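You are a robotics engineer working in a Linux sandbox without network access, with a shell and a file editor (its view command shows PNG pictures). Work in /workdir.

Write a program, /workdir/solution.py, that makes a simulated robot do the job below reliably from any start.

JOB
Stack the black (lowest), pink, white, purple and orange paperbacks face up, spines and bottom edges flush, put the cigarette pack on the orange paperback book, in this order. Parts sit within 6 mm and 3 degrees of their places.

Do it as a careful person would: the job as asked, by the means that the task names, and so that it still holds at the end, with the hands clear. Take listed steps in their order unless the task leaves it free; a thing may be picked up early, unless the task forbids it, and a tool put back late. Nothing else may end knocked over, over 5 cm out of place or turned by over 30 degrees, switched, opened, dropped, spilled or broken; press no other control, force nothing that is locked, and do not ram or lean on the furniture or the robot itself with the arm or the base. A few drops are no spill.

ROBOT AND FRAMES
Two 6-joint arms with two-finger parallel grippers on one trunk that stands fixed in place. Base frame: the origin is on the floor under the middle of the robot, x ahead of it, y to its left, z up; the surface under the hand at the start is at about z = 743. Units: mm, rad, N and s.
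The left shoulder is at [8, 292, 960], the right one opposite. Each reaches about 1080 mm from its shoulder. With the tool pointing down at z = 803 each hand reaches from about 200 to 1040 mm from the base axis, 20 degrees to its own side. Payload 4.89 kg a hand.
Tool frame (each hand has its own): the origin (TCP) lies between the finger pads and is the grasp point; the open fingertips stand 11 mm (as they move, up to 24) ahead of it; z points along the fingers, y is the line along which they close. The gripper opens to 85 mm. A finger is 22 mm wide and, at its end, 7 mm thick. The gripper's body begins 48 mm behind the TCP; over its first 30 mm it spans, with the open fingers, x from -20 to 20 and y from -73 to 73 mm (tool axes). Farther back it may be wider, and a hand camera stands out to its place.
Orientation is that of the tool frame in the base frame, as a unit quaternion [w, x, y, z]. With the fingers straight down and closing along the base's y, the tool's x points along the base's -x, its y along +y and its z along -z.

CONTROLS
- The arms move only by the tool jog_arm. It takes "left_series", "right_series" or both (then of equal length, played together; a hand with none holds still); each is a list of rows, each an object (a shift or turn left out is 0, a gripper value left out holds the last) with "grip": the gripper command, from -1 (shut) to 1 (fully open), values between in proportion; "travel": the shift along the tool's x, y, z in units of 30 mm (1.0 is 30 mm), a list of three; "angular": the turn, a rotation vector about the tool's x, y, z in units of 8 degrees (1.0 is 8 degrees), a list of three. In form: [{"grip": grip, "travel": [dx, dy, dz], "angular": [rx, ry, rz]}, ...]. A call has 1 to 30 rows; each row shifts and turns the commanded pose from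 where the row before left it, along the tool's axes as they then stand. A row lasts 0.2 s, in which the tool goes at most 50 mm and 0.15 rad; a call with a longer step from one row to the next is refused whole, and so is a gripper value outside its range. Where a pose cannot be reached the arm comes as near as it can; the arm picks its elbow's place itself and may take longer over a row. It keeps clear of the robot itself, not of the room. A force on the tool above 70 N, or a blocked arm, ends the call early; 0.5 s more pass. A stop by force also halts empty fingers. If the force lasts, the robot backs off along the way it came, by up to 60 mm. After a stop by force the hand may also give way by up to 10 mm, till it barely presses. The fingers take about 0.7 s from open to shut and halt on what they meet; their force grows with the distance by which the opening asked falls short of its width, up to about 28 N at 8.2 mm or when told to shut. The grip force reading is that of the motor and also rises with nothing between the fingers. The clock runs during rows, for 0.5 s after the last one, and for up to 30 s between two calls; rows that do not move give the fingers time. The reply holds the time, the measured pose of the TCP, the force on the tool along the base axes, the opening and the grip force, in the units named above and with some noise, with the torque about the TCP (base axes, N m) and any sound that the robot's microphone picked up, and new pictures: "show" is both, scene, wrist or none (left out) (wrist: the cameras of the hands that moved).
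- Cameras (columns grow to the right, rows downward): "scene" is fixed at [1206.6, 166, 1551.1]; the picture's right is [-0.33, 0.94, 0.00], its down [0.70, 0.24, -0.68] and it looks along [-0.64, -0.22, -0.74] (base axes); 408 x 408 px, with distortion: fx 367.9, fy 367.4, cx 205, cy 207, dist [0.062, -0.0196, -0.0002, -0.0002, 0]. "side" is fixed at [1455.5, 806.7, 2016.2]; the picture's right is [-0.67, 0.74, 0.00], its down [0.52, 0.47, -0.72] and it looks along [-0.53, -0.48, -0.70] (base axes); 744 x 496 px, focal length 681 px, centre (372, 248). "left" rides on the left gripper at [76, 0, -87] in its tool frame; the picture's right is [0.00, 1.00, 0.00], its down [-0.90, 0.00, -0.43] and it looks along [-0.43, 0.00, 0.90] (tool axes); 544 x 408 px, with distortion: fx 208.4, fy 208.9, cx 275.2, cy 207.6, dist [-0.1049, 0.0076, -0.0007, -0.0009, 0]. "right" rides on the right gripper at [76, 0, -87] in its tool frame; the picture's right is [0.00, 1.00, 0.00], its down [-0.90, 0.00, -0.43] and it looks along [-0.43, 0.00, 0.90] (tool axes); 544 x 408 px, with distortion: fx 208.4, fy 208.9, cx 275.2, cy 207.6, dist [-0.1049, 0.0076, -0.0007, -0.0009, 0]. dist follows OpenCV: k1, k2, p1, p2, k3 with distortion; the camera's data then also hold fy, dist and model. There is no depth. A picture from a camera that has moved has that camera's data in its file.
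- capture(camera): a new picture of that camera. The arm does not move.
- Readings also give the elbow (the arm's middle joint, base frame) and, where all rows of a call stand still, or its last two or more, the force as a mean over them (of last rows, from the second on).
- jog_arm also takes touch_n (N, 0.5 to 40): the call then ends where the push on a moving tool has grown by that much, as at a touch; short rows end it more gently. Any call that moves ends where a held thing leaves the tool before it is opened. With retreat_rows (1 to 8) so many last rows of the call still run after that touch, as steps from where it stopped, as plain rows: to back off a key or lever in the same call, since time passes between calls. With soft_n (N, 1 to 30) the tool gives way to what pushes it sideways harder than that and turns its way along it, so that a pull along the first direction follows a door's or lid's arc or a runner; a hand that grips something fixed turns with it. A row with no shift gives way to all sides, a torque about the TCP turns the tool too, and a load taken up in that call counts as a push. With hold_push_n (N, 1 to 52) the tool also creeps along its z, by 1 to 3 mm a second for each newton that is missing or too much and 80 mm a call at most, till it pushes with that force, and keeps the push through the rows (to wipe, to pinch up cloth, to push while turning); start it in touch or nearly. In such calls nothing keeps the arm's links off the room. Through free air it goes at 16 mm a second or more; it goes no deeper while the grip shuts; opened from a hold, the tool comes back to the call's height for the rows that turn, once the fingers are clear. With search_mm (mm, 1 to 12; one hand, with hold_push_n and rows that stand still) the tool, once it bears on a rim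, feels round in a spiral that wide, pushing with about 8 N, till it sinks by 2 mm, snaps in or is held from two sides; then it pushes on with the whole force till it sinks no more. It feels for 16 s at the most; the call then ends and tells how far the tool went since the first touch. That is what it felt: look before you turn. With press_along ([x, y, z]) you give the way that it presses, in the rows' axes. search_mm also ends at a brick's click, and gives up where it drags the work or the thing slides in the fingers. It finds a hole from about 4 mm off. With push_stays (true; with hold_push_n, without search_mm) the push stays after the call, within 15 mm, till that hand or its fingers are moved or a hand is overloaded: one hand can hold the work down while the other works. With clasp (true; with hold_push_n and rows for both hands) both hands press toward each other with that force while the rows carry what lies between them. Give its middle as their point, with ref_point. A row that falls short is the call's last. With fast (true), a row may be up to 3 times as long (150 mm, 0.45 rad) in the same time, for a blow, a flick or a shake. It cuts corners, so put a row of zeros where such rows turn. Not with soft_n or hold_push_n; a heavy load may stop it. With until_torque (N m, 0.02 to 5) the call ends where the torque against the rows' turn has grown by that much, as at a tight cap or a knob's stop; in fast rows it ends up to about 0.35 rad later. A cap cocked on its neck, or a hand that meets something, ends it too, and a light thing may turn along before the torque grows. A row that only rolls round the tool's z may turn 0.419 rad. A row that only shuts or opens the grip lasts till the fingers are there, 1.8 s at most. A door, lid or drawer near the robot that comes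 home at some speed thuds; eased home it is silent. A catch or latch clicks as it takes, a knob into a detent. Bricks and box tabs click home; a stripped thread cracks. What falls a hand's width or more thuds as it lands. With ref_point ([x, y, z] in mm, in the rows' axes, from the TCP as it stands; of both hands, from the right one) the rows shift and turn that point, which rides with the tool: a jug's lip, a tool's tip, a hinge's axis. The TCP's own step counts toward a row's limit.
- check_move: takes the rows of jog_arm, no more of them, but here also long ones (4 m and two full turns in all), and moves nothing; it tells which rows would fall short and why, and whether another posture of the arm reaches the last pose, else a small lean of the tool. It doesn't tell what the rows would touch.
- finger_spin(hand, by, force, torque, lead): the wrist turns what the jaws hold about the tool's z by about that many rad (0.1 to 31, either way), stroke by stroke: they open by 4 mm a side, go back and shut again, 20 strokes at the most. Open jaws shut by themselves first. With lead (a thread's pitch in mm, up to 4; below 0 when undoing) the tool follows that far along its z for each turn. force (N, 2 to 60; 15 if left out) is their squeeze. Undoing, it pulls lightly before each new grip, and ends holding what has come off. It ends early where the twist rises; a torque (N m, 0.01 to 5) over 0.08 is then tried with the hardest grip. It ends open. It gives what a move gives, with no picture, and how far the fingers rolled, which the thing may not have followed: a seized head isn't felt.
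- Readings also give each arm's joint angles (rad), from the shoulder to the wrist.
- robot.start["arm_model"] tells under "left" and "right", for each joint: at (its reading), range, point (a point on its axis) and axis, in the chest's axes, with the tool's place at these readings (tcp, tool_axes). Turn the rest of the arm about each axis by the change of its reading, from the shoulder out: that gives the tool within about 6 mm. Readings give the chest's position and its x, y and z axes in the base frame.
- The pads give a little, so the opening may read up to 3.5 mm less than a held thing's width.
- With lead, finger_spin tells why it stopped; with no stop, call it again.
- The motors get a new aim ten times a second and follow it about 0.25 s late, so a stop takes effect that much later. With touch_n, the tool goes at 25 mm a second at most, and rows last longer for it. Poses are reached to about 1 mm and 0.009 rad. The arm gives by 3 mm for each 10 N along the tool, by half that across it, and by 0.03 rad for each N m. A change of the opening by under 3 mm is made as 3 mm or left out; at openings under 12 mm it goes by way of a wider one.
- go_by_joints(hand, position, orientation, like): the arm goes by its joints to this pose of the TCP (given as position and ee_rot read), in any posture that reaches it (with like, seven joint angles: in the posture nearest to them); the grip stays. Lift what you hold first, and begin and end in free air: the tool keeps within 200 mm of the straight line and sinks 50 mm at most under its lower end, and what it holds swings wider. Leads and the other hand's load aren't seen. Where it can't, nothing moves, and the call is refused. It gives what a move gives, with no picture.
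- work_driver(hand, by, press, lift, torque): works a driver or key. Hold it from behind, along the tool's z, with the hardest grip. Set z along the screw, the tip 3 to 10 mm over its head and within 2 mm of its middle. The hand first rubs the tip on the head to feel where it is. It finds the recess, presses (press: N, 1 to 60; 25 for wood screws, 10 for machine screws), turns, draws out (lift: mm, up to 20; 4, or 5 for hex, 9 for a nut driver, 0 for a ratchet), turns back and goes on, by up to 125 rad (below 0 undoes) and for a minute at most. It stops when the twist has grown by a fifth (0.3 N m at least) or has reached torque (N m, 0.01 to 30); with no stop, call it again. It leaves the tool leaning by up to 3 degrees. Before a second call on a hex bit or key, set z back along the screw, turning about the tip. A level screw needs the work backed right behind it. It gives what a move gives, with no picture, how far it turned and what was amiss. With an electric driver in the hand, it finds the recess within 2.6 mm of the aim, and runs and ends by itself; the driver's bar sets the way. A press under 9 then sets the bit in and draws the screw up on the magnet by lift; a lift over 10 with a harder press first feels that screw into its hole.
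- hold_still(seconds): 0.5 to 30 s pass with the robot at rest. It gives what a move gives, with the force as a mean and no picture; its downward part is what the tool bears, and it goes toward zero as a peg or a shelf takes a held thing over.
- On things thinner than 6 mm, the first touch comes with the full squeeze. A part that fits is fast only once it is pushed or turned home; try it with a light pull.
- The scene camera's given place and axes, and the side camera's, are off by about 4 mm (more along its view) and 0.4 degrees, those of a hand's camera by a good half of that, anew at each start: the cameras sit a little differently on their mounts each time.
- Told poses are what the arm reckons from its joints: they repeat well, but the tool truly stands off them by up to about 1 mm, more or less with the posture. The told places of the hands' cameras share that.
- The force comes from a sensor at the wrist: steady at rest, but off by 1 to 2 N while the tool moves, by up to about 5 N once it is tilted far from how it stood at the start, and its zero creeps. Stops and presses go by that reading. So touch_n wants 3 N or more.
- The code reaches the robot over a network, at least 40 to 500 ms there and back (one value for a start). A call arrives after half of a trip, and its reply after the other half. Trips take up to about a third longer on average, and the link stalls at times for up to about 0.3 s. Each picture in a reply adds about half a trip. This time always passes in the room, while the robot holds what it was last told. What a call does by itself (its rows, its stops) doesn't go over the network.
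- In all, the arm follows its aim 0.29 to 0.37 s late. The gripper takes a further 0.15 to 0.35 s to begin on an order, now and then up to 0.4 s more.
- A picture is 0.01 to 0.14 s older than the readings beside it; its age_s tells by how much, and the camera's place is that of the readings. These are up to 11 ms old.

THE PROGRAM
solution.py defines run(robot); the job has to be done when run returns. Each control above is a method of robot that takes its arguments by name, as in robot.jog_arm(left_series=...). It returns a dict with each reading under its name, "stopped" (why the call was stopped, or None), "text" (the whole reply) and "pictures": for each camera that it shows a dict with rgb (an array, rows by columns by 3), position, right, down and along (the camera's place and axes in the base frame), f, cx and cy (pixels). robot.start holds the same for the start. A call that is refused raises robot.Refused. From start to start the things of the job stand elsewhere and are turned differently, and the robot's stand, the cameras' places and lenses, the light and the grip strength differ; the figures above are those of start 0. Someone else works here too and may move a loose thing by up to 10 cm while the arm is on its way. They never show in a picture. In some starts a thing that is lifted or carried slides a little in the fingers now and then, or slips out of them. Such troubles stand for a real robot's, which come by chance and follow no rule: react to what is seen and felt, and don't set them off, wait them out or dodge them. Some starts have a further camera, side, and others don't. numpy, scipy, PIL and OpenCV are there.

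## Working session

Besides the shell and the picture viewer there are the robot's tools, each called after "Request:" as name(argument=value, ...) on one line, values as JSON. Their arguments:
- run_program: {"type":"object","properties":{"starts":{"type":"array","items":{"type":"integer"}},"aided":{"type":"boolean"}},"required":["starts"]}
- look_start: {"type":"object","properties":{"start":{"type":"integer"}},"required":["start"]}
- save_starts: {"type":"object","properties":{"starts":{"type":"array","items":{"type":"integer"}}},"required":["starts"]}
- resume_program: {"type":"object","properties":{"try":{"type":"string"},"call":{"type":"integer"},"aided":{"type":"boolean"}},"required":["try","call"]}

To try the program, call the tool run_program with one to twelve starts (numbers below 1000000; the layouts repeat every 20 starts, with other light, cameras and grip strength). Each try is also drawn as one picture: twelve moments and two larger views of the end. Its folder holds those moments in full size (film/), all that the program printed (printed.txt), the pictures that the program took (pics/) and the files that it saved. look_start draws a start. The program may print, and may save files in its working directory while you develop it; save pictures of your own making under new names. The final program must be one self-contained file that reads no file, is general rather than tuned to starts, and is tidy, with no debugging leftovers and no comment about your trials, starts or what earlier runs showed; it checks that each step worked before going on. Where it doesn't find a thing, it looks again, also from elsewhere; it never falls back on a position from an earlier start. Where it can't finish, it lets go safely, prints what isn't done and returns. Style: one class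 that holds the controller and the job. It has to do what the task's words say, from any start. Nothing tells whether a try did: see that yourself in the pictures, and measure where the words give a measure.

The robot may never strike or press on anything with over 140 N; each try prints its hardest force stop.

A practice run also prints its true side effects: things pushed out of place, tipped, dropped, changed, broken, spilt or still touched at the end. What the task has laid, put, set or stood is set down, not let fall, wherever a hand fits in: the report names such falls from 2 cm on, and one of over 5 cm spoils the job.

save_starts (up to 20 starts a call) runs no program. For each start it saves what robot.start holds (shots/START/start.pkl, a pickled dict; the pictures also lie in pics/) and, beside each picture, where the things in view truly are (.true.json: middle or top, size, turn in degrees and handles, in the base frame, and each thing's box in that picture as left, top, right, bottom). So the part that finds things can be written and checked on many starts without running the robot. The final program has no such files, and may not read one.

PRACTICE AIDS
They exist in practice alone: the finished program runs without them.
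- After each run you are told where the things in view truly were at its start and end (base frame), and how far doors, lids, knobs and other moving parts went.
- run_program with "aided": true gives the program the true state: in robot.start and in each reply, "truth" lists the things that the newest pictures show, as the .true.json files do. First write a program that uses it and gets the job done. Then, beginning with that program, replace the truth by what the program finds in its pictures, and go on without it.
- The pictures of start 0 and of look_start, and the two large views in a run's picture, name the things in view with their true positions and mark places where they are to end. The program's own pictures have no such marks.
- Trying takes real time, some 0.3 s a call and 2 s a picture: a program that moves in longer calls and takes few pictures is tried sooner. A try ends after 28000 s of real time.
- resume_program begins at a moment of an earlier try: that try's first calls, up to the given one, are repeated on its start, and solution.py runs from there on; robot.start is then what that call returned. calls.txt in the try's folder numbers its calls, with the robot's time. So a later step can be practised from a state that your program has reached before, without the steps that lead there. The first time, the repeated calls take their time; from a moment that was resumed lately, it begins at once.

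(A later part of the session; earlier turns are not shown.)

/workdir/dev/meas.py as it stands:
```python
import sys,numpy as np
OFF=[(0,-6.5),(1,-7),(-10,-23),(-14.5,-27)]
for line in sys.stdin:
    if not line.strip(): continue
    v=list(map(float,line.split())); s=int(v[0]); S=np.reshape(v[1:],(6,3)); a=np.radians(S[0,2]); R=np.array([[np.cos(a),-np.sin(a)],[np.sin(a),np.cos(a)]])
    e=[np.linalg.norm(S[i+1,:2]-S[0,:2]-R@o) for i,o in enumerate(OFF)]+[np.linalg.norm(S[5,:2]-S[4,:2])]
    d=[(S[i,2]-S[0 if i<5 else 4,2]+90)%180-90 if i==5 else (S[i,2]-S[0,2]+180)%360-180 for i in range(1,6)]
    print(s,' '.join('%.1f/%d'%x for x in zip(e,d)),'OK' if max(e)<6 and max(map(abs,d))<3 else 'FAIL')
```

View /workdir/runs/034_start609/film.png

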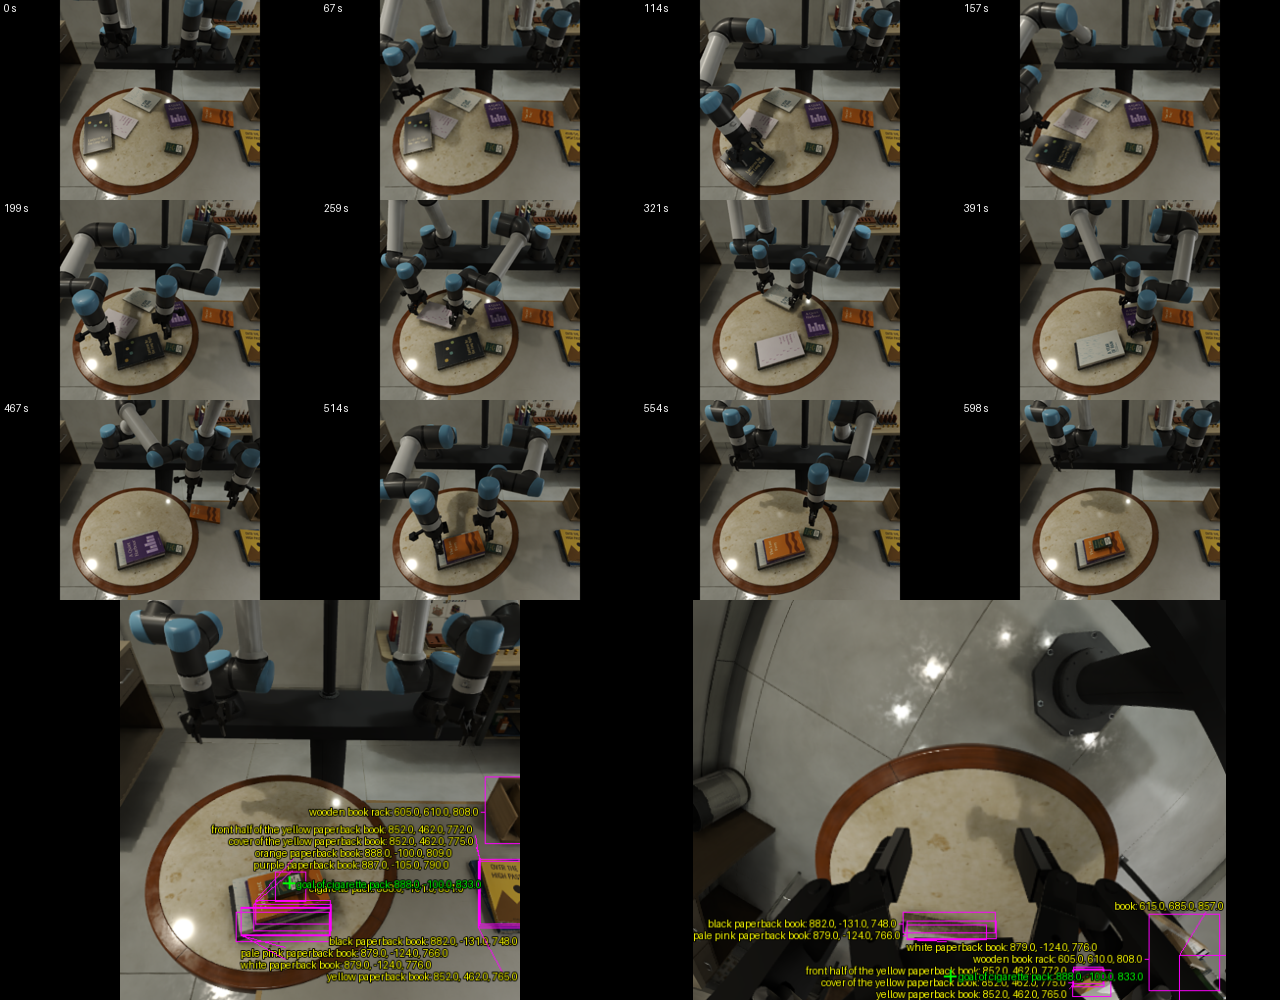

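Request:
run_program(starts=[600,601,603,604,605,607,608,614,617,619])

```text
start 600: the program ran to its end; ended at 468 s after 247 calls; force stops 0; side effects: none; picture: runs/035_start600/film.png
truly, at the start (base frame, mm): black paperback book middle [627.0, -433.0, 755.0], turned 99.0 degrees; pale pink paperback book middle [563.0, -343.0, 745.0], turned 149.0 degrees; white paperback book middle [448.0, -193.0, 746.0], turned 167.0 degrees; purple paperback book middle [605.0, 34.0, 748.0], turned 92.0 degrees; orange paperback book middle [629.0, 217.0, 747.0], turned 67.0 degrees; cigarette pack middle [871.0, -117.0, 753.0], turned -128.0 degrees; cover of the black paperback book middle [628.0, -434.0, 771.0], turned to -0.0 degrees (shut 0.0, open 180.0); front half of the black paperback book middle [627.0, -433.0, 765.0], turned to -0.0 degrees (shut 0.0, open 180.0); cover of the pale pink paperback book middle [563.0, -343.0, 751.0], turned to -0.0 degrees (shut 0.0, open 180.0); front half of the pale pink paperback book middle [563.0, -343.0, 749.0], turned to -0.0 degrees (shut 0.0, open 180.0); cover of the purple paperback book middle [605.0, 34.0, 762.0], turned to -0.0 degrees (shut 0.0, open 180.0); front half of the purple paperback book middle [605.0, 34.0, 757.0], turned to -0.0 degrees (shut 0.0, open 180.0); cover of the orange paperback book middle [629.0, 217.0, 758.0], turned to -0.0 degrees (shut 0.0, open 180.0); front half of the orange paperback book middle [629.0, 217.0, 754.0], turned to -0.0 degrees (shut 0.0, open 180.0); cover of the white paperback book middle [448.0, -193.0, 754.0], turned to -0.0 degrees (shut 0.0, open 180.0); front half of the white paperback book middle [448.0, -193.0, 751.0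], turned to -0.0 degrees (shut 0.0, open 180.0)
truly, at the end (base frame, mm): black paperback book middle [719.0, -20.0, 748.0], turned 136.0 degrees; pale pink paperback book middle [723.0, -17.0, 766.0], turned 136.0 degrees; white paperback book middle [723.0, -15.0, 776.0], turned 135.0 degrees; purple paperback book middle [742.0, -9.0, 790.0], turned 135.0 degrees; orange paperback book middle [747.0, -11.0, 809.0], turned 136.0 degrees; cigarette pack middle [749.0, -11.0, 831.0], turned 136.0 degrees; wooden book rack middle [505.0, 560.0, 808.0], turned -180.0 degrees; book middle [515.0, 635.0, 857.0], turned 90.0 degrees; cover of the yellow paperback book middle [752.0, 412.0, 775.0], turned to -0.0 degrees (shut 0.0, open 180.0); front half of the yellow paperback book middle [752.0, 412.0, 772.0], turned to -0.0 degrees (shut 0.0, open 180.0); yellow paperback book middle [752.0, 412.0, 765.0], turned 86.0 degrees; cover of the blue paperback book middle [750.0, 415.0, 760.0], turned to -0.0 degrees (shut 0.0, open 180.0); front half of the blue paperback book middle [750.0, 415.0, 756.0], turned to -0.0 degrees (shut 0.0, open 180.0); blue paperback book middle [750.0, 415.0, 747.0], turned 94.0 degrees; cigarette pack lid middle [720.0, -41.0, 834.0], turned to -0.0 degrees (shut 0.0, open 150.0)
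truly, parts that move: cover of the black paperback book turns from 0 (shut) to 180 (open) degrees: -0 at the start, -0 to -0 on the way, -0 at the end; front half of the black paperback book turns from 0 (shut) to 180 (open) degrees: -0 at the start, -0 to -0 on the way, -0 at the end; cover of the pale pink paperback book turns from 0 (shut) to 180 (open) degrees: -0 at the start, -0 to -0 on the way, -0 at the end; front half of the pale pink paperback book turns from 0 (shut) to 180 (open) degrees: -0 at the start, -0 to -0 on the way, -0 at the end; cover of the purple paperback book turns from 0 (shut) to 180 (open) degrees: -0 at the start, -0 to -0 on the way, -0 at the end; front half of the purple paperback book turns from 0 (shut) to 180 (open) degrees: -0 at the start, -0 to -0 on the way, -0 at the end; cover of the orange paperback book turns from 0 (shut) to 180 (open) degrees: -0 at the start, -0 to -0 on the way, -0 at the end; front half of the orange paperback book turns from 0 (shut) to 180 (open) degrees: -0 at the start, -0 to -0 on the way, -0 at the end

start 601: the program ran to its end; ended at 490 s after 280 calls; force stops 0; side effects: none; picture: runs/035_start601/film.png
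truly, at the start (base frame, mm): black paperback book middle [578.0, -283.0, 755.0], turned 104.0 degrees; pale pink paperback book middle [506.0, -199.0, 745.0], turned 154.0 degrees; white paperback book middle [411.0, -42.0, 746.0], turned 161.0 degrees; purple paperback book middle [522.0, 209.0, 748.0], turned -84.0 degrees; orange paperback book middle [525.0, 391.0, 747.0], turned -87.0 degrees; cigarette pack middle [764.0, -20.0, 753.0], turned 65.0 degrees; cover of the black paperback book middle [579.0, -283.0, 771.0], turned to -0.0 degrees (shut 0.0, open 180.0); cover of the purple paperback book middle [522.0, 209.0, 762.0], turned to -0.0 degrees (shut 0.0, open 180.0); cover of the orange paperback book middle [525.0, 391.0, 758.0], turned to -0.0 degrees (shut 0.0, open 180.0); front half of the black paperback book middle [579.0, -283.0, 765.0], turned to -0.0 degrees (shut 0.0, open 180.0); front half of the purple paperback book middle [522.0, 209.0, 757.0], turned to -0.0 degrees (shut 0.0, open 180.0); front half of the orange paperback book middle [525.0, 391.0, 754.0], turned to -0.0 degrees (shut 0.0, open 180.0); cover of the yellow paperback book middle [702.0, 562.0, 775.0], turned to -0.0 degrees (shut 0.0, open 180.0); front half of the yellow paperback book middle [702.0, 562.0, 772.0], turned to -0.0 degrees (shut 0.0, open 180.0); yellow paperback book middle [702.0, 562.0, 765.0], turned 86.0 degrees; cover of the blue paperback book middle [700.0, 565.0, 760.0], turned to -0.0 degrees (shut 0.0, open 180.0)
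truly, at the end (base frame, mm): black paperback book middle [759.0, -39.0, 748.0], turned -135.0 degrees; pale pink paperback book middle [755.0, -35.0, 766.0], turned -135.0 degrees; white paperback book middle [754.0, -35.0, 776.0], turned -135.0 degrees; purple paperback book middle [750.0, -14.0, 790.0], turned -134.0 degrees; orange paperback book middle [751.0, -12.0, 809.0], turned -135.0 degrees; cigarette pack middle [750.0, -11.0, 831.0], turned -134.0 degrees; cover of the yellow paperback book middle [702.0, 562.0, 775.0], turned to -0.0 degrees (shut 0.0, open 180.0); front half of the yellow paperback book middle [702.0, 562.0, 772.0], turned to -0.0 degrees (shut 0.0, open 180.0); yellow paperback book middle [702.0, 562.0, 765.0], turned 86.0 degrees; cover of the blue paperback book middle [700.0, 565.0, 760.0], turned to -0.0 degrees (shut 0.0, open 180.0); front half of the blue paperback book middle [700.0, 565.0, 756.0], turned to -0.0 degrees (shut 0.0, open 180.0); blue paperback book middle [700.0, 565.0, 747.0], turned 94.0 degrees; wooden book rack middle [455.0, 710.0, 808.0], turned 180.0 degrees
truly, parts that move: cover of the black paperback book turns from 0 (shut) to 180 (open) degrees: -0 at the start, -0 to -0 on the way, -0 at the end; cover of the purple paperback book turns from 0 (shut) to 180 (open) degrees: -0 at the start, -0 to -0 on the way, -0 at the end; cover of the orange paperback book turns from 0 (shut) to 180 (open) degrees: -0 at the start, -0 to -0 on the way, -0 at the end; front half of the black paperback book turns from 0 (shut) to 180 (open) degrees: -0 at the start, -0 to -0 on the way, -0 at the end; front half of the purple paperback book turns from 0 (shut) to 180 (open) degrees: -0 at the start, -0 to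 -0 on the way, -0 at the end; front half of the orange paperback book turns from 0 (shut) to 180 (open) degrees: -0 at the start, -0 to -0 on the way, -0 at the end; cover of the yellow paperback book turns from 0 (shut) to 180 (open) degrees: -0 at the start, -0 to -0 on the way, -0 at the end; front half of the yellow paperback book turns from 0 (shut) to 180 (open) degrees: -0 at the start, -0 to -0 on the way, -0 at the end

start 603: the program ran to its end; ended at 510 s after 275 calls; force stops 0; side effects: none; picture: runs/035_start603/film.png
truly, at the start (base frame, mm): black paperback book middle [618.0, -244.0, 755.0], turned 91.0 degrees; pale pink paperback book middle [568.0, -145.0, 745.0], turned 141.0 degrees; white paperback book middle [429.0, -7.0, 746.0], turned 150.0 degrees; purple paperback book middle [565.0, 211.0, 748.0], turned 91.0 degrees; orange paperback book middle [581.0, 397.0, 747.0], turned 126.0 degrees; cigarette pack middle [853.0, 59.0, 753.0], turned 143.0 degrees; cover of the orange paperback book middle [581.0, 397.0, 758.0], turned to -0.0 degrees (shut 0.0, open 180.0); front half of the orange paperback book middle [581.0, 397.0, 754.0], turned to -0.0 degrees (shut 0.0, open 180.0); cover of the purple paperback book middle [565.0, 211.0, 762.0], turned to -0.0 degrees (shut 0.0, open 180.0); front half of the purple paperback book middle [565.0, 211.0, 757.0], turned to -0.0 degrees (shut 0.0, open 180.0); cover of the black paperback book middle [619.0, -244.0, 771.0], turned to -0.0 degrees (shut 0.0, open 180.0); cover of the pale pink paperback book middle [568.0, -145.0, 751.0], turned to -0.0 degrees (shut 0.0, open 180.0); front half of the pale pink paperback book middle [568.0, -145.0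, 749.0], turned to -0.0 degrees (shut 0.0, open 180.0); front half of the black paperback book middle [619.0, -244.0, 765.0], turned to -0.0 degrees (shut 0.0, open 180.0); cover of the white paperback book middle [429.0, -7.0, 754.0], turned to -0.0 degrees (shut 0.0, open 180.0); front half of the white paperback book middle [429.0, -7.0, 751.0], turned to -0.0 degrees (shut 0.0, open 180.0)
truly, at the end (base frame, mm): black paperback book middle [788.0, -122.0, 748.0], turned 163.0 degrees; pale pink paperback book middle [789.0, -118.0, 766.0], turned 163.0 degrees; white paperback book middle [788.0, -116.0, 776.0], turned 163.0 degrees; purple paperback book middle [804.0, -103.0, 790.0], turned 163.0 degrees; orange paperback book middle [810.0, -101.0, 809.0], turned 163.0 degrees; cigarette pack middle [811.0, -100.0, 831.0], turned 163.0 degrees; cigarette pack lid middle [799.0, -139.0, 834.0], turned to -0.0 degrees (shut 0.0, open 150.0); cover of the yellow paperback book middle [752.0, 612.0, 775.0], turned to -0.0 degrees (shut 0.0, open 180.0); front half of the yellow paperback book middle [752.0, 612.0, 772.0], turned to -0.0 degrees (shut 0.0, open 180.0); yellow paperback book middle [752.0, 612.0, 765.0], turned 86.0 degrees; cover of the white paperback book middle [788.0, -116.0, 784.0], turned to -0.0 degrees (shut 0.0, open 180.0); front half of the white paperback book middle [788.0, -116.0, 781.0], turned to -0.0 degrees (shut 0.0, open 180.0); cover of the blue paperback book middle [750.0, 615.0, 760.0], turned to -0.0 degrees (shut 0.0, open 180.0); front half of the blue paperback book middle [750.0, 615.0, 756.0], turned to -0.0 degrees (shut 0.0, open 180.0); cover of the pale pink paperback book middle [789.0, -118.0, 772.0], turned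 to -0.0 degrees (shut 0.0, open 180.0); cover of the black paperback book middle [788.0, -122.0, 763.0], turned to -0.0 degrees (shut 0.0, open 180.0)
truly, parts that move: cover of the orange paperback book turns from 0 (shut) to 180 (open) degrees: -0 at the start, -0 to -0 on the way, -0 at the end; front half of the orange paperback book turns from 0 (shut) to 180 (open) degrees: -0 at the start, -0 to -0 on the way, -0 at the end; cover of the purple paperback book turns from 0 (shut) to 180 (open) degrees: -0 at the start, -0 to -0 on the way, -0 at the end; front half of the purple paperback book turns from 0 (shut) to 180 (open) degrees: -0 at the start, -0 to -0 on the way, -0 at the end; cover of the black paperback book turns from 0 (shut) to 180 (open) degrees: -0 at the start, -0 to -0 on the way, -0 at the end; cover of the pale pink paperback book turns from 0 (shut) to 180 (open) degrees: -0 at the start, -0 to -0 on the way, -0 at the end; front half of the pale pink paperback book turns from 0 (shut) to 180 (open) degrees: -0 at the start, -0 to -0 on the way, -0 at the end; front half of the black paperback book turns from 0 (shut) to 180 (open) degrees: -0 at the start, -0 to -0 on the way, -0 at the end

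start 604: the program ran to its end; ended at 499 s after 285 calls; force stops 0; side effects: none; picture: runs/035_start604/film.png
truly, at the start (base frame, mm): black paperback book middle [595.0, -384.0, 755.0], turned 88.0 degrees; pale pink paperback book middle [550.0, -283.0, 745.0], turned 138.0 degrees; white paperback book middle [410.0, -158.0, 746.0], turned 157.0 degrees; purple paperback book middle [618.0, 16.0, 748.0], turned -5.0 degrees; orange paperback book middle [602.0, 296.0, 747.0], turned 72.0 degrees; cigarette pack middle [851.0, 3.0, 753.0], turned -158.0 degrees; cover of the purple paperback book middle [618.0, 16.0, 762.0], turned to -0.0 degrees (shut 0.0, open 180.0); front half of the purple paperback book middle [618.0, 16.0, 757.0], turned to -0.0 degrees (shut 0.0, open 180.0); cover of the black paperback book middle [596.0, -385.0, 771.0], turned to -0.0 degrees (shut 0.0, open 180.0); front half of the black paperback book middle [595.0, -384.0, 765.0], turned to -0.0 degrees (shut 0.0, open 180.0); cover of the orange paperback book middle [602.0, 296.0, 758.0], turned to -0.0 degrees (shut 0.0, open 180.0); front half of the orange paperback book middle [602.0, 296.0, 754.0], turned to -0.0 degrees (shut 0.0, open 180.0); cover of the pale pink paperback book middle [550.0, -283.0, 751.0], turned to -0.0 degrees (shut 0.0, open 180.0); front half of the pale pink paperback book middle [550.0, -283.0, 749.0], turned to -0.0 degrees (shut 0.0, open 180.0); cigarette pack lid middle [867.0, -36.0, 756.0], turned to -0.0 degrees (shut 0.0, open 150.0); cover of the white paperback book middle [410.0, -158.0, 754.0], turned to -0.0 degrees (shut 0.0, open 180.0)
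truly, at the end (base frame, mm): black paperback book middle [659.0, 20.0, 748.0], turned 135.0 degrees; pale pink paperback book middle [664.0, 24.0, 766.0], turned 135.0 degrees; white paperback book middle [664.0, 25.0, 776.0], turned 135.0 degrees; purple paperback book middle [683.0, 28.0, 790.0], turned 135.0 degrees; orange paperback book middle [688.0, 29.0, 809.0], turned 135.0 degrees; cigarette pack middle [690.0, 31.0, 831.0], turned 134.0 degrees; wooden book rack middle [505.0, 610.0, 808.0], turned -180.0 degrees; book middle [515.0, 685.0, 857.0], turned 90.0 degrees; cover of the yellow paperback book middle [752.0, 462.0, 775.0], turned to -0.0 degrees (shut 0.0, open 180.0); front half of the yellow paperback book middle [752.0, 462.0, 772.0], turned to -0.0 degrees (shut 0.0, open 180.0); yellow paperback book middle [752.0, 462.0, 765.0], turned 86.0 degrees; cover of the blue paperback book middle [750.0, 465.0, 760.0], turned to -0.0 degrees (shut 0.0, open 180.0); front half of the blue paperback book middle [750.0, 465.0, 756.0], turned to -0.0 degrees (shut 0.0, open 180.0); blue paperback book middle [750.0, 465.0, 747.0], turned 94.0 degrees; cover of the orange paperback book middle [688.0, 29.0, 820.0], turned to -0.0 degrees (shut 0.0, open 180.0); front half of the orange paperback book middle [688.0, 29.0, 816.0], turned to -0.0 degrees (shut 0.0, open 180.0)
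truly, parts that move: cover of the purple paperback book turns from 0 (shut) to 180 (open) degrees: -0 at the start, -0 to -0 on the way, -0 at the end; front half of the purple paperback book turns from 0 (shut) to 180 (open) degrees: -0 at the start, -0 to -0 on the way, -0 at the end; cover of the black paperback book turns from 0 (shut) to 180 (open) degrees: -0 at the start, -0 to -0 on the way, -0 at the end; front half of the black paperback book turns from 0 (shut) to 180 (open) degrees: -0 at the start, -0 to -0 on the way, -0 at the end; cover of the orange paperback book turns from 0 (shut) to 180 (open) degrees: -0 at the start, -0 to -0 on the way, -0 at the end; front half of the orange paperback book turns from 0 (shut) to 180 (open) degrees: -0 at the start, -0 to -0 on the way, -0 at the end; cover of the pale pink paperback book turns from 0 (shut) to 180 (open) degrees: -0 at the start, -0 to -0 on the way, -0 at the end; front half of the pale pink paperback book turns from 0 (shut) to 180 (open) degrees: -0 at the start, -0 to -0 on the way, -0 at the end

start 605: the program ran to its end; ended at 425 s after 231 calls; force stops 0; side effects: none; picture: runs/035_start605/film.png
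truly, at the start (base frame, mm): black paperback book middle [691.0, -293.0, 755.0], turned 93.0 degrees; pale pink paperback book middle [638.0, -196.0, 745.0], turned 143.0 degrees; white paperback book middle [477.0, -45.0, 746.0], turned 152.0 degrees; purple paperback book middle [620.0, 208.0, 748.0], turned 75.0 degrees; orange paperback book middle [659.0, 392.0, 747.0], turned 83.0 degrees; cigarette pack middle [833.0, 13.0, 753.0], turned 49.0 degrees; cover of the purple paperback book middle [620.0, 208.0, 762.0], turned to -0.0 degrees (shut 0.0, open 180.0); front half of the purple paperback book middle [620.0, 208.0, 757.0], turned to -0.0 degrees (shut 0.0, open 180.0); cover of the orange paperback book middle [659.0, 392.0, 758.0], turned to -0.0 degrees (shut 0.0, open 180.0); front half of the orange paperback book middle [659.0, 392.0, 754.0], turned to -0.0 degrees (shut 0.0, open 180.0); cover of the pale pink paperback book middle [638.0, -196.0, 751.0], turned to -0.0 degrees (shut 0.0, open 180.0); front half of the pale pink paperback book middle [638.0, -196.0, 749.0], turned to -0.0 degrees (shut 0.0, open 180.0); cover of the black paperback book middle [692.0, -294.0, 771.0], turned to -0.0 degrees (shut 0.0, open 180.0); front half of the black paperback book middle [692.0, -294.0, 765.0], turned to -0.0 degrees (shut 0.0, open 180.0); cover of the white paperback book middle [477.0, -45.0, 754.0], turned to -0.0 degrees (shut 0.0, open 180.0); front half of the white paperback book middle [477.0, -45.0, 751.0], turned to -0.0 degrees (shut 0.0, open 180.0)
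truly, at the end (base frame, mm): black paperback book middle [767.0, -42.0, 748.0], turned 54.0 degrees; pale pink paperback book middle [772.0, -47.0, 766.0], turned 54.0 degrees; white paperback book middle [773.0, -47.0, 776.0], turned 54.0 degrees; purple paperback book middle [778.0, -64.0, 790.0], turned 54.0 degrees; orange paperback book middle [779.0, -70.0, 809.0], turned 54.0 degrees; cigarette pack middle [781.0, -70.0, 831.0], turned 54.0 degrees; wooden book rack middle [555.0, 710.0, 808.0], turned 180.0 degrees; cigarette pack lid middle [747.0, -45.0, 834.0], turned to -0.0 degrees (shut 0.0, open 150.0); cover of the yellow paperback book middle [802.0, 562.0, 775.0], turned to -0.0 degrees (shut 0.0, open 180.0); front half of the yellow paperback book middle [802.0, 562.0, 772.0], turned to -0.0 degrees (shut 0.0, open 180.0); cover of the orange paperback book middle [779.0, -70.0, 820.0], turned to -0.0 degrees (shut 0.0, open 180.0); yellow paperback book middle [802.0, 562.0, 765.0], turned 86.0 degrees; front half of the orange paperback book middle [779.0, -70.0, 816.0], turned to -0.0 degrees (shut 0.0, open 180.0); cover of the blue paperback book middle [800.0, 565.0, 760.0], turned to -0.0 degrees (shut 0.0, open 180.0); front half of the blue paperback book middle [800.0, 565.0, 756.0], turned to -0.0 degrees (shut 0.0, open 180.0)
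truly, parts that move: cover of the purple paperback book turns from 0 (shut) to 180 (open) degrees: -0 at the start, -0 to -0 on the way, -0 at the end; front half of the purple paperback book turns from 0 (shut) to 180 (open) degrees: -0 at the start, -0 to -0 on the way, -0 at the end; cover of the orange paperback book turns from 0 (shut) to 180 (open) degrees: -0 at the start, -0 to -0 on the way, -0 at the end; front half of the orange paperback book turns from 0 (shut) to 180 (open) degrees: -0 at the start, -0 to -0 on the way, -0 at the end; cover of the pale pink paperback book turns from 0 (shut) to 180 (open) degrees: -0 at the start, -0 to -0 on the way, -0 at the end; front half of the pale pink paperback book turns from 0 (shut) to 180 (open) degrees: -0 at the start, -0 to -0 on the way, -0 at the end; cover of the black paperback book turns from 0 (shut) to 180 (open) degrees: -0 at the start, -0 to -0 on the way, -0 at the end; front half of the black paperback book turns from 0 (shut) to 180 (open) degrees: -0 at the start, -0 to -0 on the way, -0 at the end

start 607: the program ran to its end; ended at 459 s after 236 calls; force stops 0; side effects: none; picture: runs/035_start607/film.png
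truly, at the start (base frame, mm): black paperback book middle [657.0, -237.0, 755.0], turned 82.0 degrees; pale pink paperback book middle [621.0, -132.0, 745.0], turned 132.0 degrees; white paperback book middle [460.0, -9.0, 746.0], turned 157.0 degrees; purple paperback book middle [622.0, 204.0, 748.0], turned 95.0 degrees; orange paperback book middle [673.0, 416.0, 747.0], turned -145.0 degrees; cigarette pack middle [837.0, 38.0, 753.0], turned -36.0 degrees; cover of the purple paperback book middle [622.0, 204.0, 762.0], turned to -0.0 degrees (shut 0.0, open 180.0); front half of the purple paperback book middle [622.0, 204.0, 757.0], turned to -0.0 degrees (shut 0.0, open 180.0); cover of the black paperback book middle [657.0, -238.0, 771.0], turned to -0.0 degrees (shut 0.0, open 180.0); front half of the black paperback book middle [657.0, -237.0, 765.0], turned to -0.0 degrees (shut 0.0, open 180.0); cover of the pale pink paperback book middle [621.0, -132.0, 751.0], turned to -0.0 degrees (shut 0.0, open 180.0); front half of the pale pink paperback book middle [621.0, -132.0, 749.0], turned to -0.0 degrees (shut 0.0, open 180.0); cover of the orange paperback book middle [673.0, 416.0, 758.0], turned to -0.0 degrees (shut 0.0, open 180.0); cover of the white paperback book middle [460.0, -9.0, 754.0], turned to -0.0 degrees (shut 0.0, open 180.0); front half of the orange paperback book middle [673.0, 416.0, 754.0], turned to -0.0 degrees (shut 0.0, open 180.0); front half of the white paperback book middle [460.0, -9.0, 751.0], turned to -0.0 degrees (shut 0.0, open 180.0)
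truly, at the end (base frame, mm): black paperback book middle [777.0, -4.0, 748.0], turned 44.0 degrees; pale pink paperback book middle [781.0, -12.0, 766.0], turned 43.0 degrees; white paperback book middle [782.0, -10.0, 776.0], turned 44.0 degrees; purple paperback book middle [784.0, -27.0, 790.0], turned 43.0 degrees; orange paperback book middle [783.0, -34.0, 809.0], turned 44.0 degrees; cigarette pack middle [784.0, -32.0, 831.0], turned 44.0 degrees
truly, parts that move: cover of the purple paperback book turns from 0 (shut) to 180 (open) degrees: -0 at the start, -0 to -0 on the way, -0 at the end; front half of the purple paperback book turns from 0 (shut) to 180 (open) degrees: -0 at the start, -0 to -0 on the way, -0 at the end; cover of the black paperback book turns from 0 (shut) to 180 (open) degrees: -0 at the start, -0 to -0 on the way, -0 at the end; front half of the black paperback book turns from 0 (shut) to 180 (open) degrees: -0 at the start, -0 to -0 on the way, -0 at the end; cover of the pale pink paperback book turns from 0 (shut) to 180 (open) degrees: -0 at the start, -0 to -0 on the way, -0 at the end; front half of the pale pink paperback book turns from 0 (shut) to 180 (open) degrees: -0 at the start, -0 to -0 on the way, -0 at the end; cover of the orange paperback book turns from 0 (shut) to 180 (open) degrees: -0 at the start, -0 to -0 on the way, -0 at the end; cover of the white paperback book turns from 0 (shut) to 180 (open) degrees: -0 at the start, -0 to -0 on the way, -0 at the end

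start 608: the program ran to its end; ended at 563 s after 319 calls; force stops 0; side effects: none; picture: runs/035_start608/film.png
truly, at the start (base frame, mm): black paperback book middle [667.0, -286.0, 755.0], turned 117.0 degrees; pale pink paperback book middle [578.0, -219.0, 745.0], turned 167.0 degrees; white paperback book middle [410.0, -109.0, 746.0], turned 157.0 degrees; purple paperback book middle [556.0, 121.0, 748.0], turned 87.0 degrees; orange paperback book middle [568.0, 343.0, 747.0], turned 179.0 degrees; cigarette pack middle [856.0, 43.0, 753.0], turned -144.0 degrees; cover of the black paperback book middle [667.0, -286.0, 771.0], turned to -0.0 degrees (shut 0.0, open 180.0); front half of the black paperback book middle [667.0, -286.0, 765.0], turned to -0.0 degrees (shut 0.0, open 180.0); cover of the purple paperback book middle [556.0, 121.0, 762.0], turned to -0.0 degrees (shut 0.0, open 180.0); front half of the purple paperback book middle [556.0, 121.0, 757.0], turned to -0.0 degrees (shut 0.0, open 180.0); cover of the pale pink paperback book middle [578.0, -219.0, 751.0], turned to -0.0 degrees (shut 0.0, open 180.0); front half of the pale pink paperback book middle [578.0, -219.0, 749.0], turned to -0.0 degrees (shut 0.0, open 180.0); cover of the orange paperback book middle [568.0, 343.0, 758.0], turned to -0.0 degrees (shut 0.0, open 180.0); front half of the orange paperback book middle [568.0, 343.0, 754.0], turned to -0.0 degrees (shut 0.0, open 180.0); cover of the white paperback book middle [410.0, -109.0, 754.0], turned to -0.0 degrees (shut 0.0, open 180.0); front half of the white paperback book middle [410.0, -109.0, 751.0], turned to -0.0 degrees (shut 0.0, open 180.0)
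truly, at the end (base frame, mm): black paperback book middle [757.0, -155.0, 748.0], turned 168.0 degrees; pale pink paperback book middle [757.0, -149.0, 766.0], turned 168.0 degrees; white paperback book middle [757.0, -148.0, 776.0], turned 168.0 degrees; purple paperback book middle [772.0, -135.0, 790.0], turned 169.0 degrees; orange paperback book middle [777.0, -131.0, 809.0], turned 168.0 degrees; cigarette pack middle [777.0, -131.0, 831.0], turned 168.0 degrees; wooden book rack middle [505.0, 660.0, 808.0], turned 180.0 degrees; cigarette pack lid middle [768.0, -172.0, 834.0], turned to -0.0 degrees (shut 0.0, open 150.0); cover of the yellow paperback book middle [763.0, 514.0, 775.0], turned to -0.0 degrees (shut 0.0, open 180.0); front half of the yellow paperback book middle [763.0, 514.0, 772.0], turned to -0.0 degrees (shut 0.0, open 180.0); yellow paperback book middle [763.0, 514.0, 765.0], turned 85.0 degrees; cover of the blue paperback book middle [761.0, 517.0, 760.0], turned to -0.0 degrees (shut 0.0, open 180.0); cover of the white paperback book middle [757.0, -148.0, 784.0], turned to -0.0 degrees (shut 0.0, open 180.0); front half of the blue paperback book middle [761.0, 517.0, 756.0], turned to -0.0 degrees (shut 0.0, open 180.0); front half of the white paperback book middle [757.0, -148.0, 781.0], turned to -0.0 degrees (shut 0.0, open 180.0); blue paperback book middle [761.0, 517.0, 747.0], turned 93.0 degrees
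truly, parts that move: cover of the black paperback book turns from 0 (shut) to 180 (open) degrees: -0 at the start, -0 to -0 on the way, -0 at the end; front half of the black paperback book turns from 0 (shut) to 180 (open) degrees: -0 at the start, -0 to -0 on the way, -0 at the end; cover of the purple paperback book turns from 0 (shut) to 180 (open) degrees: -0 at the start, -0 to -0 on the way, -0 at the end; front half of the purple paperback book turns from 0 (shut) to 180 (open) degrees: -0 at the start, -0 to -0 on the way, -0 at the end; cover of the pale pink paperback book turns from 0 (shut) to 180 (open) degrees: -0 at the start, -0 to -0 on the way, -0 at the end; front half of the pale pink paperback book turns from 0 (shut) to 180 (open) degrees: -0 at the start, -0 to -0 on the way, -0 at the end; cover of the orange paperback book turns from 0 (shut) to 180 (open) degrees: -0 at the start, -0 to -0 on the way, -0 at the end; front half of the orange paperback book turns from 0 (shut) to 180 (open) degrees: -0 at the start, -0 to -0 on the way, -0 at the end

start 614: the program ran to its end; ended at 575 s after 276 calls; force stops 0; side effects: none; picture: runs/035_start614/film.png
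truly, at the start (base frame, mm): black paperback book middle [680.0, -389.0, 755.0], turned 101.0 degrees; pale pink paperback book middle [613.0, -300.0, 745.0], turned 151.0 degrees; white paperback book middle [488.0, -159.0, 746.0], turned 161.0 degrees; purple paperback book middle [712.0, 52.0, 748.0], turned 5.0 degrees; orange paperback book middle [648.0, 293.0, 747.0], turned 88.0 degrees; cigarette pack middle [878.0, 6.0, 753.0], turned 82.0 degrees; cover of the purple paperback book middle [712.0, 52.0, 762.0], turned to -0.0 degrees (shut 0.0, open 180.0); front half of the purple paperback book middle [712.0, 52.0, 757.0], turned to -0.0 degrees (shut 0.0, open 180.0); cover of the orange paperback book middle [648.0, 293.0, 758.0], turned to -0.0 degrees (shut 0.0, open 180.0); cover of the black paperback book middle [681.0, -389.0, 771.0], turned to -0.0 degrees (shut 0.0, open 180.0); front half of the orange paperback book middle [648.0, 293.0, 754.0], turned to -0.0 degrees (shut 0.0, open 180.0); front half of the black paperback book middle [680.0, -389.0, 765.0], turned to -0.0 degrees (shut 0.0, open 180.0); cover of the pale pink paperback book middle [613.0, -300.0, 751.0], turned to -0.0 degrees (shut 0.0, open 180.0); front half of the pale pink paperback book middle [613.0, -300.0, 749.0], turned to -0.0 degrees (shut 0.0, open 180.0); cigarette pack lid middle [837.0, 12.0, 756.0], turned to -0.0 degrees (shut 0.0, open 150.0); cover of the white paperback book middle [488.0, -159.0, 754.0], turned to -0.0 degrees (shut 0.0, open 180.0)
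truly, at the end (base frame, mm): black paperback book middle [478.0, -106.0, 748.0], turned 140.0 degrees; pale pink paperback book middle [482.0, -101.0, 766.0], turned 139.0 degrees; white paperback book middle [483.0, -101.0, 776.0], turned 140.0 degrees; purple paperback book middle [501.0, -96.0, 790.0], turned 140.0 degrees; orange paperback book middle [506.0, -97.0, 809.0], turned 140.0 degrees; cigarette pack middle [508.0, -95.0, 831.0], turned 139.0 degrees; cigarette pack lid middle [481.0, -127.0, 834.0], turned to -0.0 degrees (shut 0.0, open 150.0); cover of the orange paperback book middle [506.0, -97.0, 820.0], turned to -0.0 degrees (shut 0.0, open 180.0); front half of the orange paperback book middle [506.0, -97.0, 816.0], turned to -0.0 degrees (shut 0.0, open 180.0); cover of the purple paperback book middle [501.0, -96.0, 804.0], turned to -0.0 degrees (shut 0.0, open 180.0); front half of the purple paperback book middle [501.0, -96.0, 799.0], turned to -0.0 degrees (shut 0.0, open 180.0); cover of the white paperback book middle [483.0, -101.0, 784.0], turned to -0.0 degrees (shut 0.0, open 180.0); front half of the white paperback book middle [483.0, -101.0, 781.0], turned to -0.0 degrees (shut 0.0, open 180.0); cover of the pale pink paperback book middle [482.0, -101.0, 772.0], turned to -0.0 degrees (shut 0.0, open 180.0); front half of the pale pink paperback book middle [482.0, -101.0, 770.0], turned to -0.0 degrees (shut 0.0, open 180.0); cover of the black paperback book middle [478.0, -106.0, 763.0], turned to -0.0 degrees (shut 0.0, open 180.0)
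truly, parts that move: cover of the purple paperback book turns from 0 (shut) to 180 (open) degrees: -0 at the start, -0 to -0 on the way, -0 at the end; front half of the purple paperback book turns from 0 (shut) to 180 (open) degrees: -0 at the start, -0 to -0 on the way, -0 at the end; cover of the orange paperback book turns from 0 (shut) to 180 (open) degrees: -0 at the start, -0 to -0 on the way, -0 at the end; cover of the black paperback book turns from 0 (shut) to 180 (open) degrees: -0 at the start, -0 to -0 on the way, -0 at the end; front half of the orange paperback book turns from 0 (shut) to 180 (open) degrees: -0 at the start, -0 to -0 on the way, -0 at the end; front half of the black paperback book turns from 0 (shut) to 180 (open) degrees: -0 at the start, -0 to -0 on the way, -0 at the end; cover of the pale pink paperback book turns from 0 (shut) to 180 (open) degrees: -0 at the start, -0 to -0 on the way, -0 at the end; front half of the pale pink paperback book turns from 0 (shut) to 180 (open) degrees: -0 at the start, -0 to -0 on the way, -0 at the end

start 617: the program ran to its end; ended at 420 s after 257 calls; force stops 0; side effects: none; picture: runs/035_start617/film.png
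truly, at the start (base frame, mm): black paperback book middle [593.0, -315.0, 755.0], turned 96.0 degrees; pale pink paperback book middle [534.0, -221.0, 745.0], turned 146.0 degrees; white paperback book middle [414.0, -98.0, 746.0], turned 159.0 degrees; purple paperback book middle [562.0, 129.0, 748.0], turned 95.0 degrees; orange paperback book middle [634.0, 310.0, 747.0], turned -92.0 degrees; cigarette pack middle [786.0, 80.0, 753.0], turned 36.0 degrees; cover of the purple paperback book middle [562.0, 129.0, 762.0], turned to -0.0 degrees (shut 0.0, open 180.0); front half of the purple paperback book middle [562.0, 129.0, 757.0], turned to -0.0 degrees (shut 0.0, open 180.0); cover of the black paperback book middle [594.0, -315.0, 771.0], turned to -0.0 degrees (shut 0.0, open 180.0); front half of the black paperback book middle [594.0, -315.0, 765.0], turned to -0.0 degrees (shut 0.0, open 180.0); cover of the pale pink paperback book middle [534.0, -221.0, 751.0], turned to -0.0 degrees (shut 0.0, open 180.0); front half of the pale pink paperback book middle [534.0, -221.0, 749.0], turned to -0.0 degrees (shut 0.0, open 180.0); cover of the orange paperback book middle [634.0, 310.0, 758.0], turned to -0.0 degrees (shut 0.0, open 180.0); cigarette pack lid middle [761.0, 114.0, 756.0], turned to -0.0 degrees (shut 0.0, open 150.0); front half of the orange paperback book middle [634.0, 310.0, 754.0], turned to -0.0 degrees (shut 0.0, open 180.0); cover of the white paperback book middle [414.0, -98.0, 754.0], turned to -0.0 degrees (shut 0.0, open 180.0)
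truly, at the end (base frame, mm): black paperback book middle [751.0, -166.0, 748.0], turned 171.0 degrees; pale pink paperback book middle [752.0, -160.0, 766.0], turned 172.0 degrees; white paperback book middle [751.0, -159.0, 776.0], turned 172.0 degrees; purple paperback book middle [765.0, -144.0, 790.0], turned 172.0 degrees; orange paperback book middle [771.0, -141.0, 809.0], turned 172.0 degrees; cigarette pack middle [771.0, -140.0, 831.0], turned 172.0 degrees; wooden book rack middle [505.0, 660.0, 808.0], turned 180.0 degrees; cigarette pack lid middle [765.0, -182.0, 834.0], turned to -0.0 degrees (shut 0.0, open 150.0); cover of the yellow paperback book middle [752.0, 512.0, 775.0], turned to -0.0 degrees (shut 0.0, open 180.0); front half of the yellow paperback book middle [752.0, 512.0, 772.0], turned to -0.0 degrees (shut 0.0, open 180.0); yellow paperback book middle [752.0, 512.0, 765.0], turned 86.0 degrees; cover of the blue paperback book middle [750.0, 515.0, 760.0], turned to -0.0 degrees (shut 0.0, open 180.0); cover of the white paperback book middle [751.0, -159.0, 784.0], turned to -0.0 degrees (shut 0.0, open 180.0); front half of the white paperback book middle [751.0, -159.0, 781.0], turned to -0.0 degrees (shut 0.0, open 180.0); front half of the blue paperback book middle [750.0, 515.0, 756.0], turned to -0.0 degrees (shut 0.0, open 180.0); cover of the pale pink paperback book middle [752.0, -160.0, 772.0], turned to -0.0 degrees (shut 0.0, open 180.0)
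truly, parts that move: cover of the purple paperback book turns from 0 (shut) to 180 (open) degrees: -0 at the start, -0 to -0 on the way, -0 at the end; front half of the purple paperback book turns from 0 (shut) to 180 (open) degrees: -0 at the start, -0 to -0 on the way, -0 at the end; cover of the black paperback book turns from 0 (shut) to 180 (open) degrees: -0 at the start, -0 to -0 on the way, -0 at the end; front half of the black paperback book turns from 0 (shut) to 180 (open) degrees: -0 at the start, -0 to -0 on the way, -0 at the end; cover of the pale pink paperback book turns from 0 (shut) to 180 (open) degrees: -0 at the start, -0 to -0 on the way, -0 at the end; front half of the pale pink paperback book turns from 0 (shut) to 180 (open) degrees: -0 at the start, -0 to -0 on the way, -0 at the end; cover of the orange paperback book turns from 0 (shut) to 180 (open) degrees: -0 at the start, -0 to -0 on the way, -0 at the end; cigarette pack lid turns from 0 (shut) to 150 (open) degrees: -0 at the start, -0 to -0 on the way, -0 at the end

start 619: the program ran to its end; ended at 391 s after 214 calls; force stops 0; side effects: none; picture: runs/035_start619/film.png
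truly, at the start (base frame, mm): black paperback book middle [583.0, -240.0, 755.0], turned 97.0 degrees; pale pink paperback book middle [523.0, -147.0, 745.0], turned 147.0 degrees; white paperback book middle [391.0, 2.0, 746.0], turned 163.0 degrees; purple paperback book middle [520.0, 234.0, 748.0], turned 102.0 degrees; orange paperback book middle [594.0, 443.0, 747.0], turned 71.0 degrees; cigarette pack middle [733.0, 100.0, 753.0], turned -39.0 degrees; cover of the black paperback book middle [584.0, -241.0, 771.0], turned to -0.0 degrees (shut 0.0, open 180.0); front half of the black paperback book middle [583.0, -241.0, 765.0], turned to -0.0 degrees (shut 0.0, open 180.0); cover of the purple paperback book middle [520.0, 234.0, 762.0], turned to -0.0 degrees (shut 0.0, open 180.0); front half of the purple paperback book middle [520.0, 234.0, 757.0], turned to -0.0 degrees (shut 0.0, open 180.0); cover of the pale pink paperback book middle [523.0, -147.0, 751.0], turned to -0.0 degrees (shut 0.0, open 180.0); front half of the pale pink paperback book middle [523.0, -147.0, 749.0], turned to -0.0 degrees (shut 0.0, open 180.0); cover of the orange paperback book middle [594.0, 443.0, 758.0], turned to -0.0 degrees (shut 0.0, open 180.0); front half of the orange paperback book middle [594.0, 443.0, 754.0], turned to -0.0 degrees (shut 0.0, open 180.0); cover of the white paperback book middle [391.0, 2.0, 754.0], turned to -0.0 degrees (shut 0.0, open 180.0); front half of the white paperback book middle [391.0, 2.0, 751.0], turned to -0.0 degrees (shut 0.0, open 180.0)
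truly, at the end (base frame, mm): black paperback book middle [738.0, -120.0, 748.0], turned 142.0 degrees; pale pink paperback book middle [741.0, -116.0, 766.0], turned 142.0 degrees; white paperback book middle [741.0, -114.0, 776.0], turned 142.0 degrees; purple paperback book middle [760.0, -106.0, 790.0], turned 142.0 degrees; orange paperback book middle [765.0, -107.0, 809.0], turned 142.0 degrees; cigarette pack middle [767.0, -107.0, 831.0], turned 142.0 degrees; cigarette pack lid middle [741.0, -139.0, 834.0], turned to -0.0 degrees (shut 0.0, open 150.0); cover of the yellow paperback book middle [702.0, 612.0, 775.0], turned to -0.0 degrees (shut 0.0, open 180.0); front half of the yellow paperback book middle [702.0, 612.0, 772.0], turned to -0.0 degrees (shut 0.0, open 180.0); cover of the white paperback book middle [741.0, -114.0, 784.0], turned to -0.0 degrees (shut 0.0, open 180.0); front half of the white paperback book middle [741.0, -114.0, 781.0], turned to -0.0 degrees (shut 0.0, open 180.0); yellow paperback book middle [702.0, 612.0, 765.0], turned 86.0 degrees; cover of the black paperback book middle [738.0, -120.0, 763.0], turned to -0.0 degrees (shut 0.0, open 180.0); cover of the pale pink paperback book middle [741.0, -116.0, 772.0], turned to -0.0 degrees (shut 0.0, open 180.0); cover of the blue paperback book middle [700.0, 615.0, 760.0], turned to -0.0 degrees (shut 0.0, open 180.0); cover of the orange paperback book middle [765.0, -107.0, 820.0], turned to -0.0 degrees (shut 0.0, open 180.0)
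truly, parts that move: cover of the black paperback book turns from 0 (shut) to 180 (open) degrees: -0 at the start, -0 to -0 on the way, -0 at the end; front half of the black paperback book turns from 0 (shut) to 180 (open) degrees: -0 at the start, -0 to -0 on the way, -0 at the end; cover of the purple paperback book turns from 0 (shut) to 180 (open) degrees: -0 at the start, -0 to -0 on the way, -0 at the end; front half of the purple paperback book turns from 0 (shut) to 180 (open) degrees: -0 at the start, -0 to -0 on the way, -0 at the end; cover of the pale pink paperback book turns from 0 (shut) to 180 (open) degrees: -0 at the start, -0 to -0 on the way, -0 at the end; front half of the pale pink paperback book turns from 0 (shut) to 180 (open) degrees: -0 at the start, -0 to -0 on the way, -0 at the end; cover of the orange paperback book turns from 0 (shut) to 180 (open) degrees: -0 at the start, -0 to -0 on the way, -0 at the end; front half of the orange paperback book turns from 0 (shut) to 180 (open) degrees: -0 at the start, -0 to -0 on the way, -0 at the end
```

```bash
cd /workdir; python3 dev/meas.py <<E
600 719 -20 136 723 -17 136 723 -15 135 742 -9 135 747 -11 136 749 -11 136
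601 759 -39 -135 755 -35 -135 754 -35 -135 750 -14 -134 751 -12 -135 750 -11 -134
603 788 -122 163 789 -118 163 788 -116 163 804 -103 163 810 -101 163 811 -100 163
604 659 20 135 664 24 135 664 25 135 683 28 135 688 29 135 690 31 134
605 767 -42 54 772 -47 54 773 -47 54 778 -64 54 779 -70 54 781 -70 54
607 777 -4 44 781 -12 43 782 -10 44 784 -27 43 783 -34 44 784 -32 44
608 757 -155 168 757 -149 168 757 -148 168 772 -135 169 777 -131 168 777 -131 168
614 478 -106 140 482 -101 139 483 -101 140 501 -96 140 506 -97 140 508 -95 139
617 751 -166 171 752 -160 172 751 -159 172 765 -144 172 771 -141 172 771 -140 172
619 738 -120 142 741 -116 142 741 -114 142 760 -106 142 765 -107 142 767 -107 142
E
wc -c runs/035_*/printed.txt | tail -1; ls runs/035_start608 runs/035_start608/film; ls runs/035_start608/pics | wc -l; head -5 runs/035_start608/calls.txt | cut -c1-250; grep -h -i "yellow" -A6 shots/8/*.true.json shots/8/pics/*.true.json 2>/dev/null | head -30
```

```text
600 1.8/0 0.7/-1 1.4/-1 1.2/0 2.0/0 OK
601 0.8/0 0.7/0 1.7/1 2.5/0 1.4/1 OK
603 2.4/0 1.5/0 0.3/0 0.6/0 1.4/0 OK
604 0.7/0 1.0/0 1.4/0 0.4/0 2.8/-1 OK
605 1.2/0 1.7/0 1.8/0 1.4/0 2.0/0 OK
607 3.4/-1 1.8/0 1.9/-1 2.4/0 2.2/0 OK
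608 1.4/0 0.5/0 0.6/1 0.6/0 0.0/0 OK
614 0.2/-1 1.6/0 1.3/0 2.4/0 2.8/-1 OK
617 0.4/1 0.1/1 1.0/1 1.6/1 1.0/0 OK
619 1.5/0 0.5/0 2.0/0 1.2/0 2.0/0 OK
0 total
runs/035_start608:
calls.txt
film
film.png
pics
printed.txt
solution.py

runs/035_start608/film:
00_0s.png
01_81s.png
02_120s.png
03_164s.png
04_205s.png
05_270s.png
06_326s.png
07_388s.png
08_419s.png
09_466s.png
10_507s.png
11_563s.png
298
1 2.3 s jog_arm
2 2.4 s capture
3 2.7 s capture
4 2.9 s capture
5 20.7 s jog_arm
```

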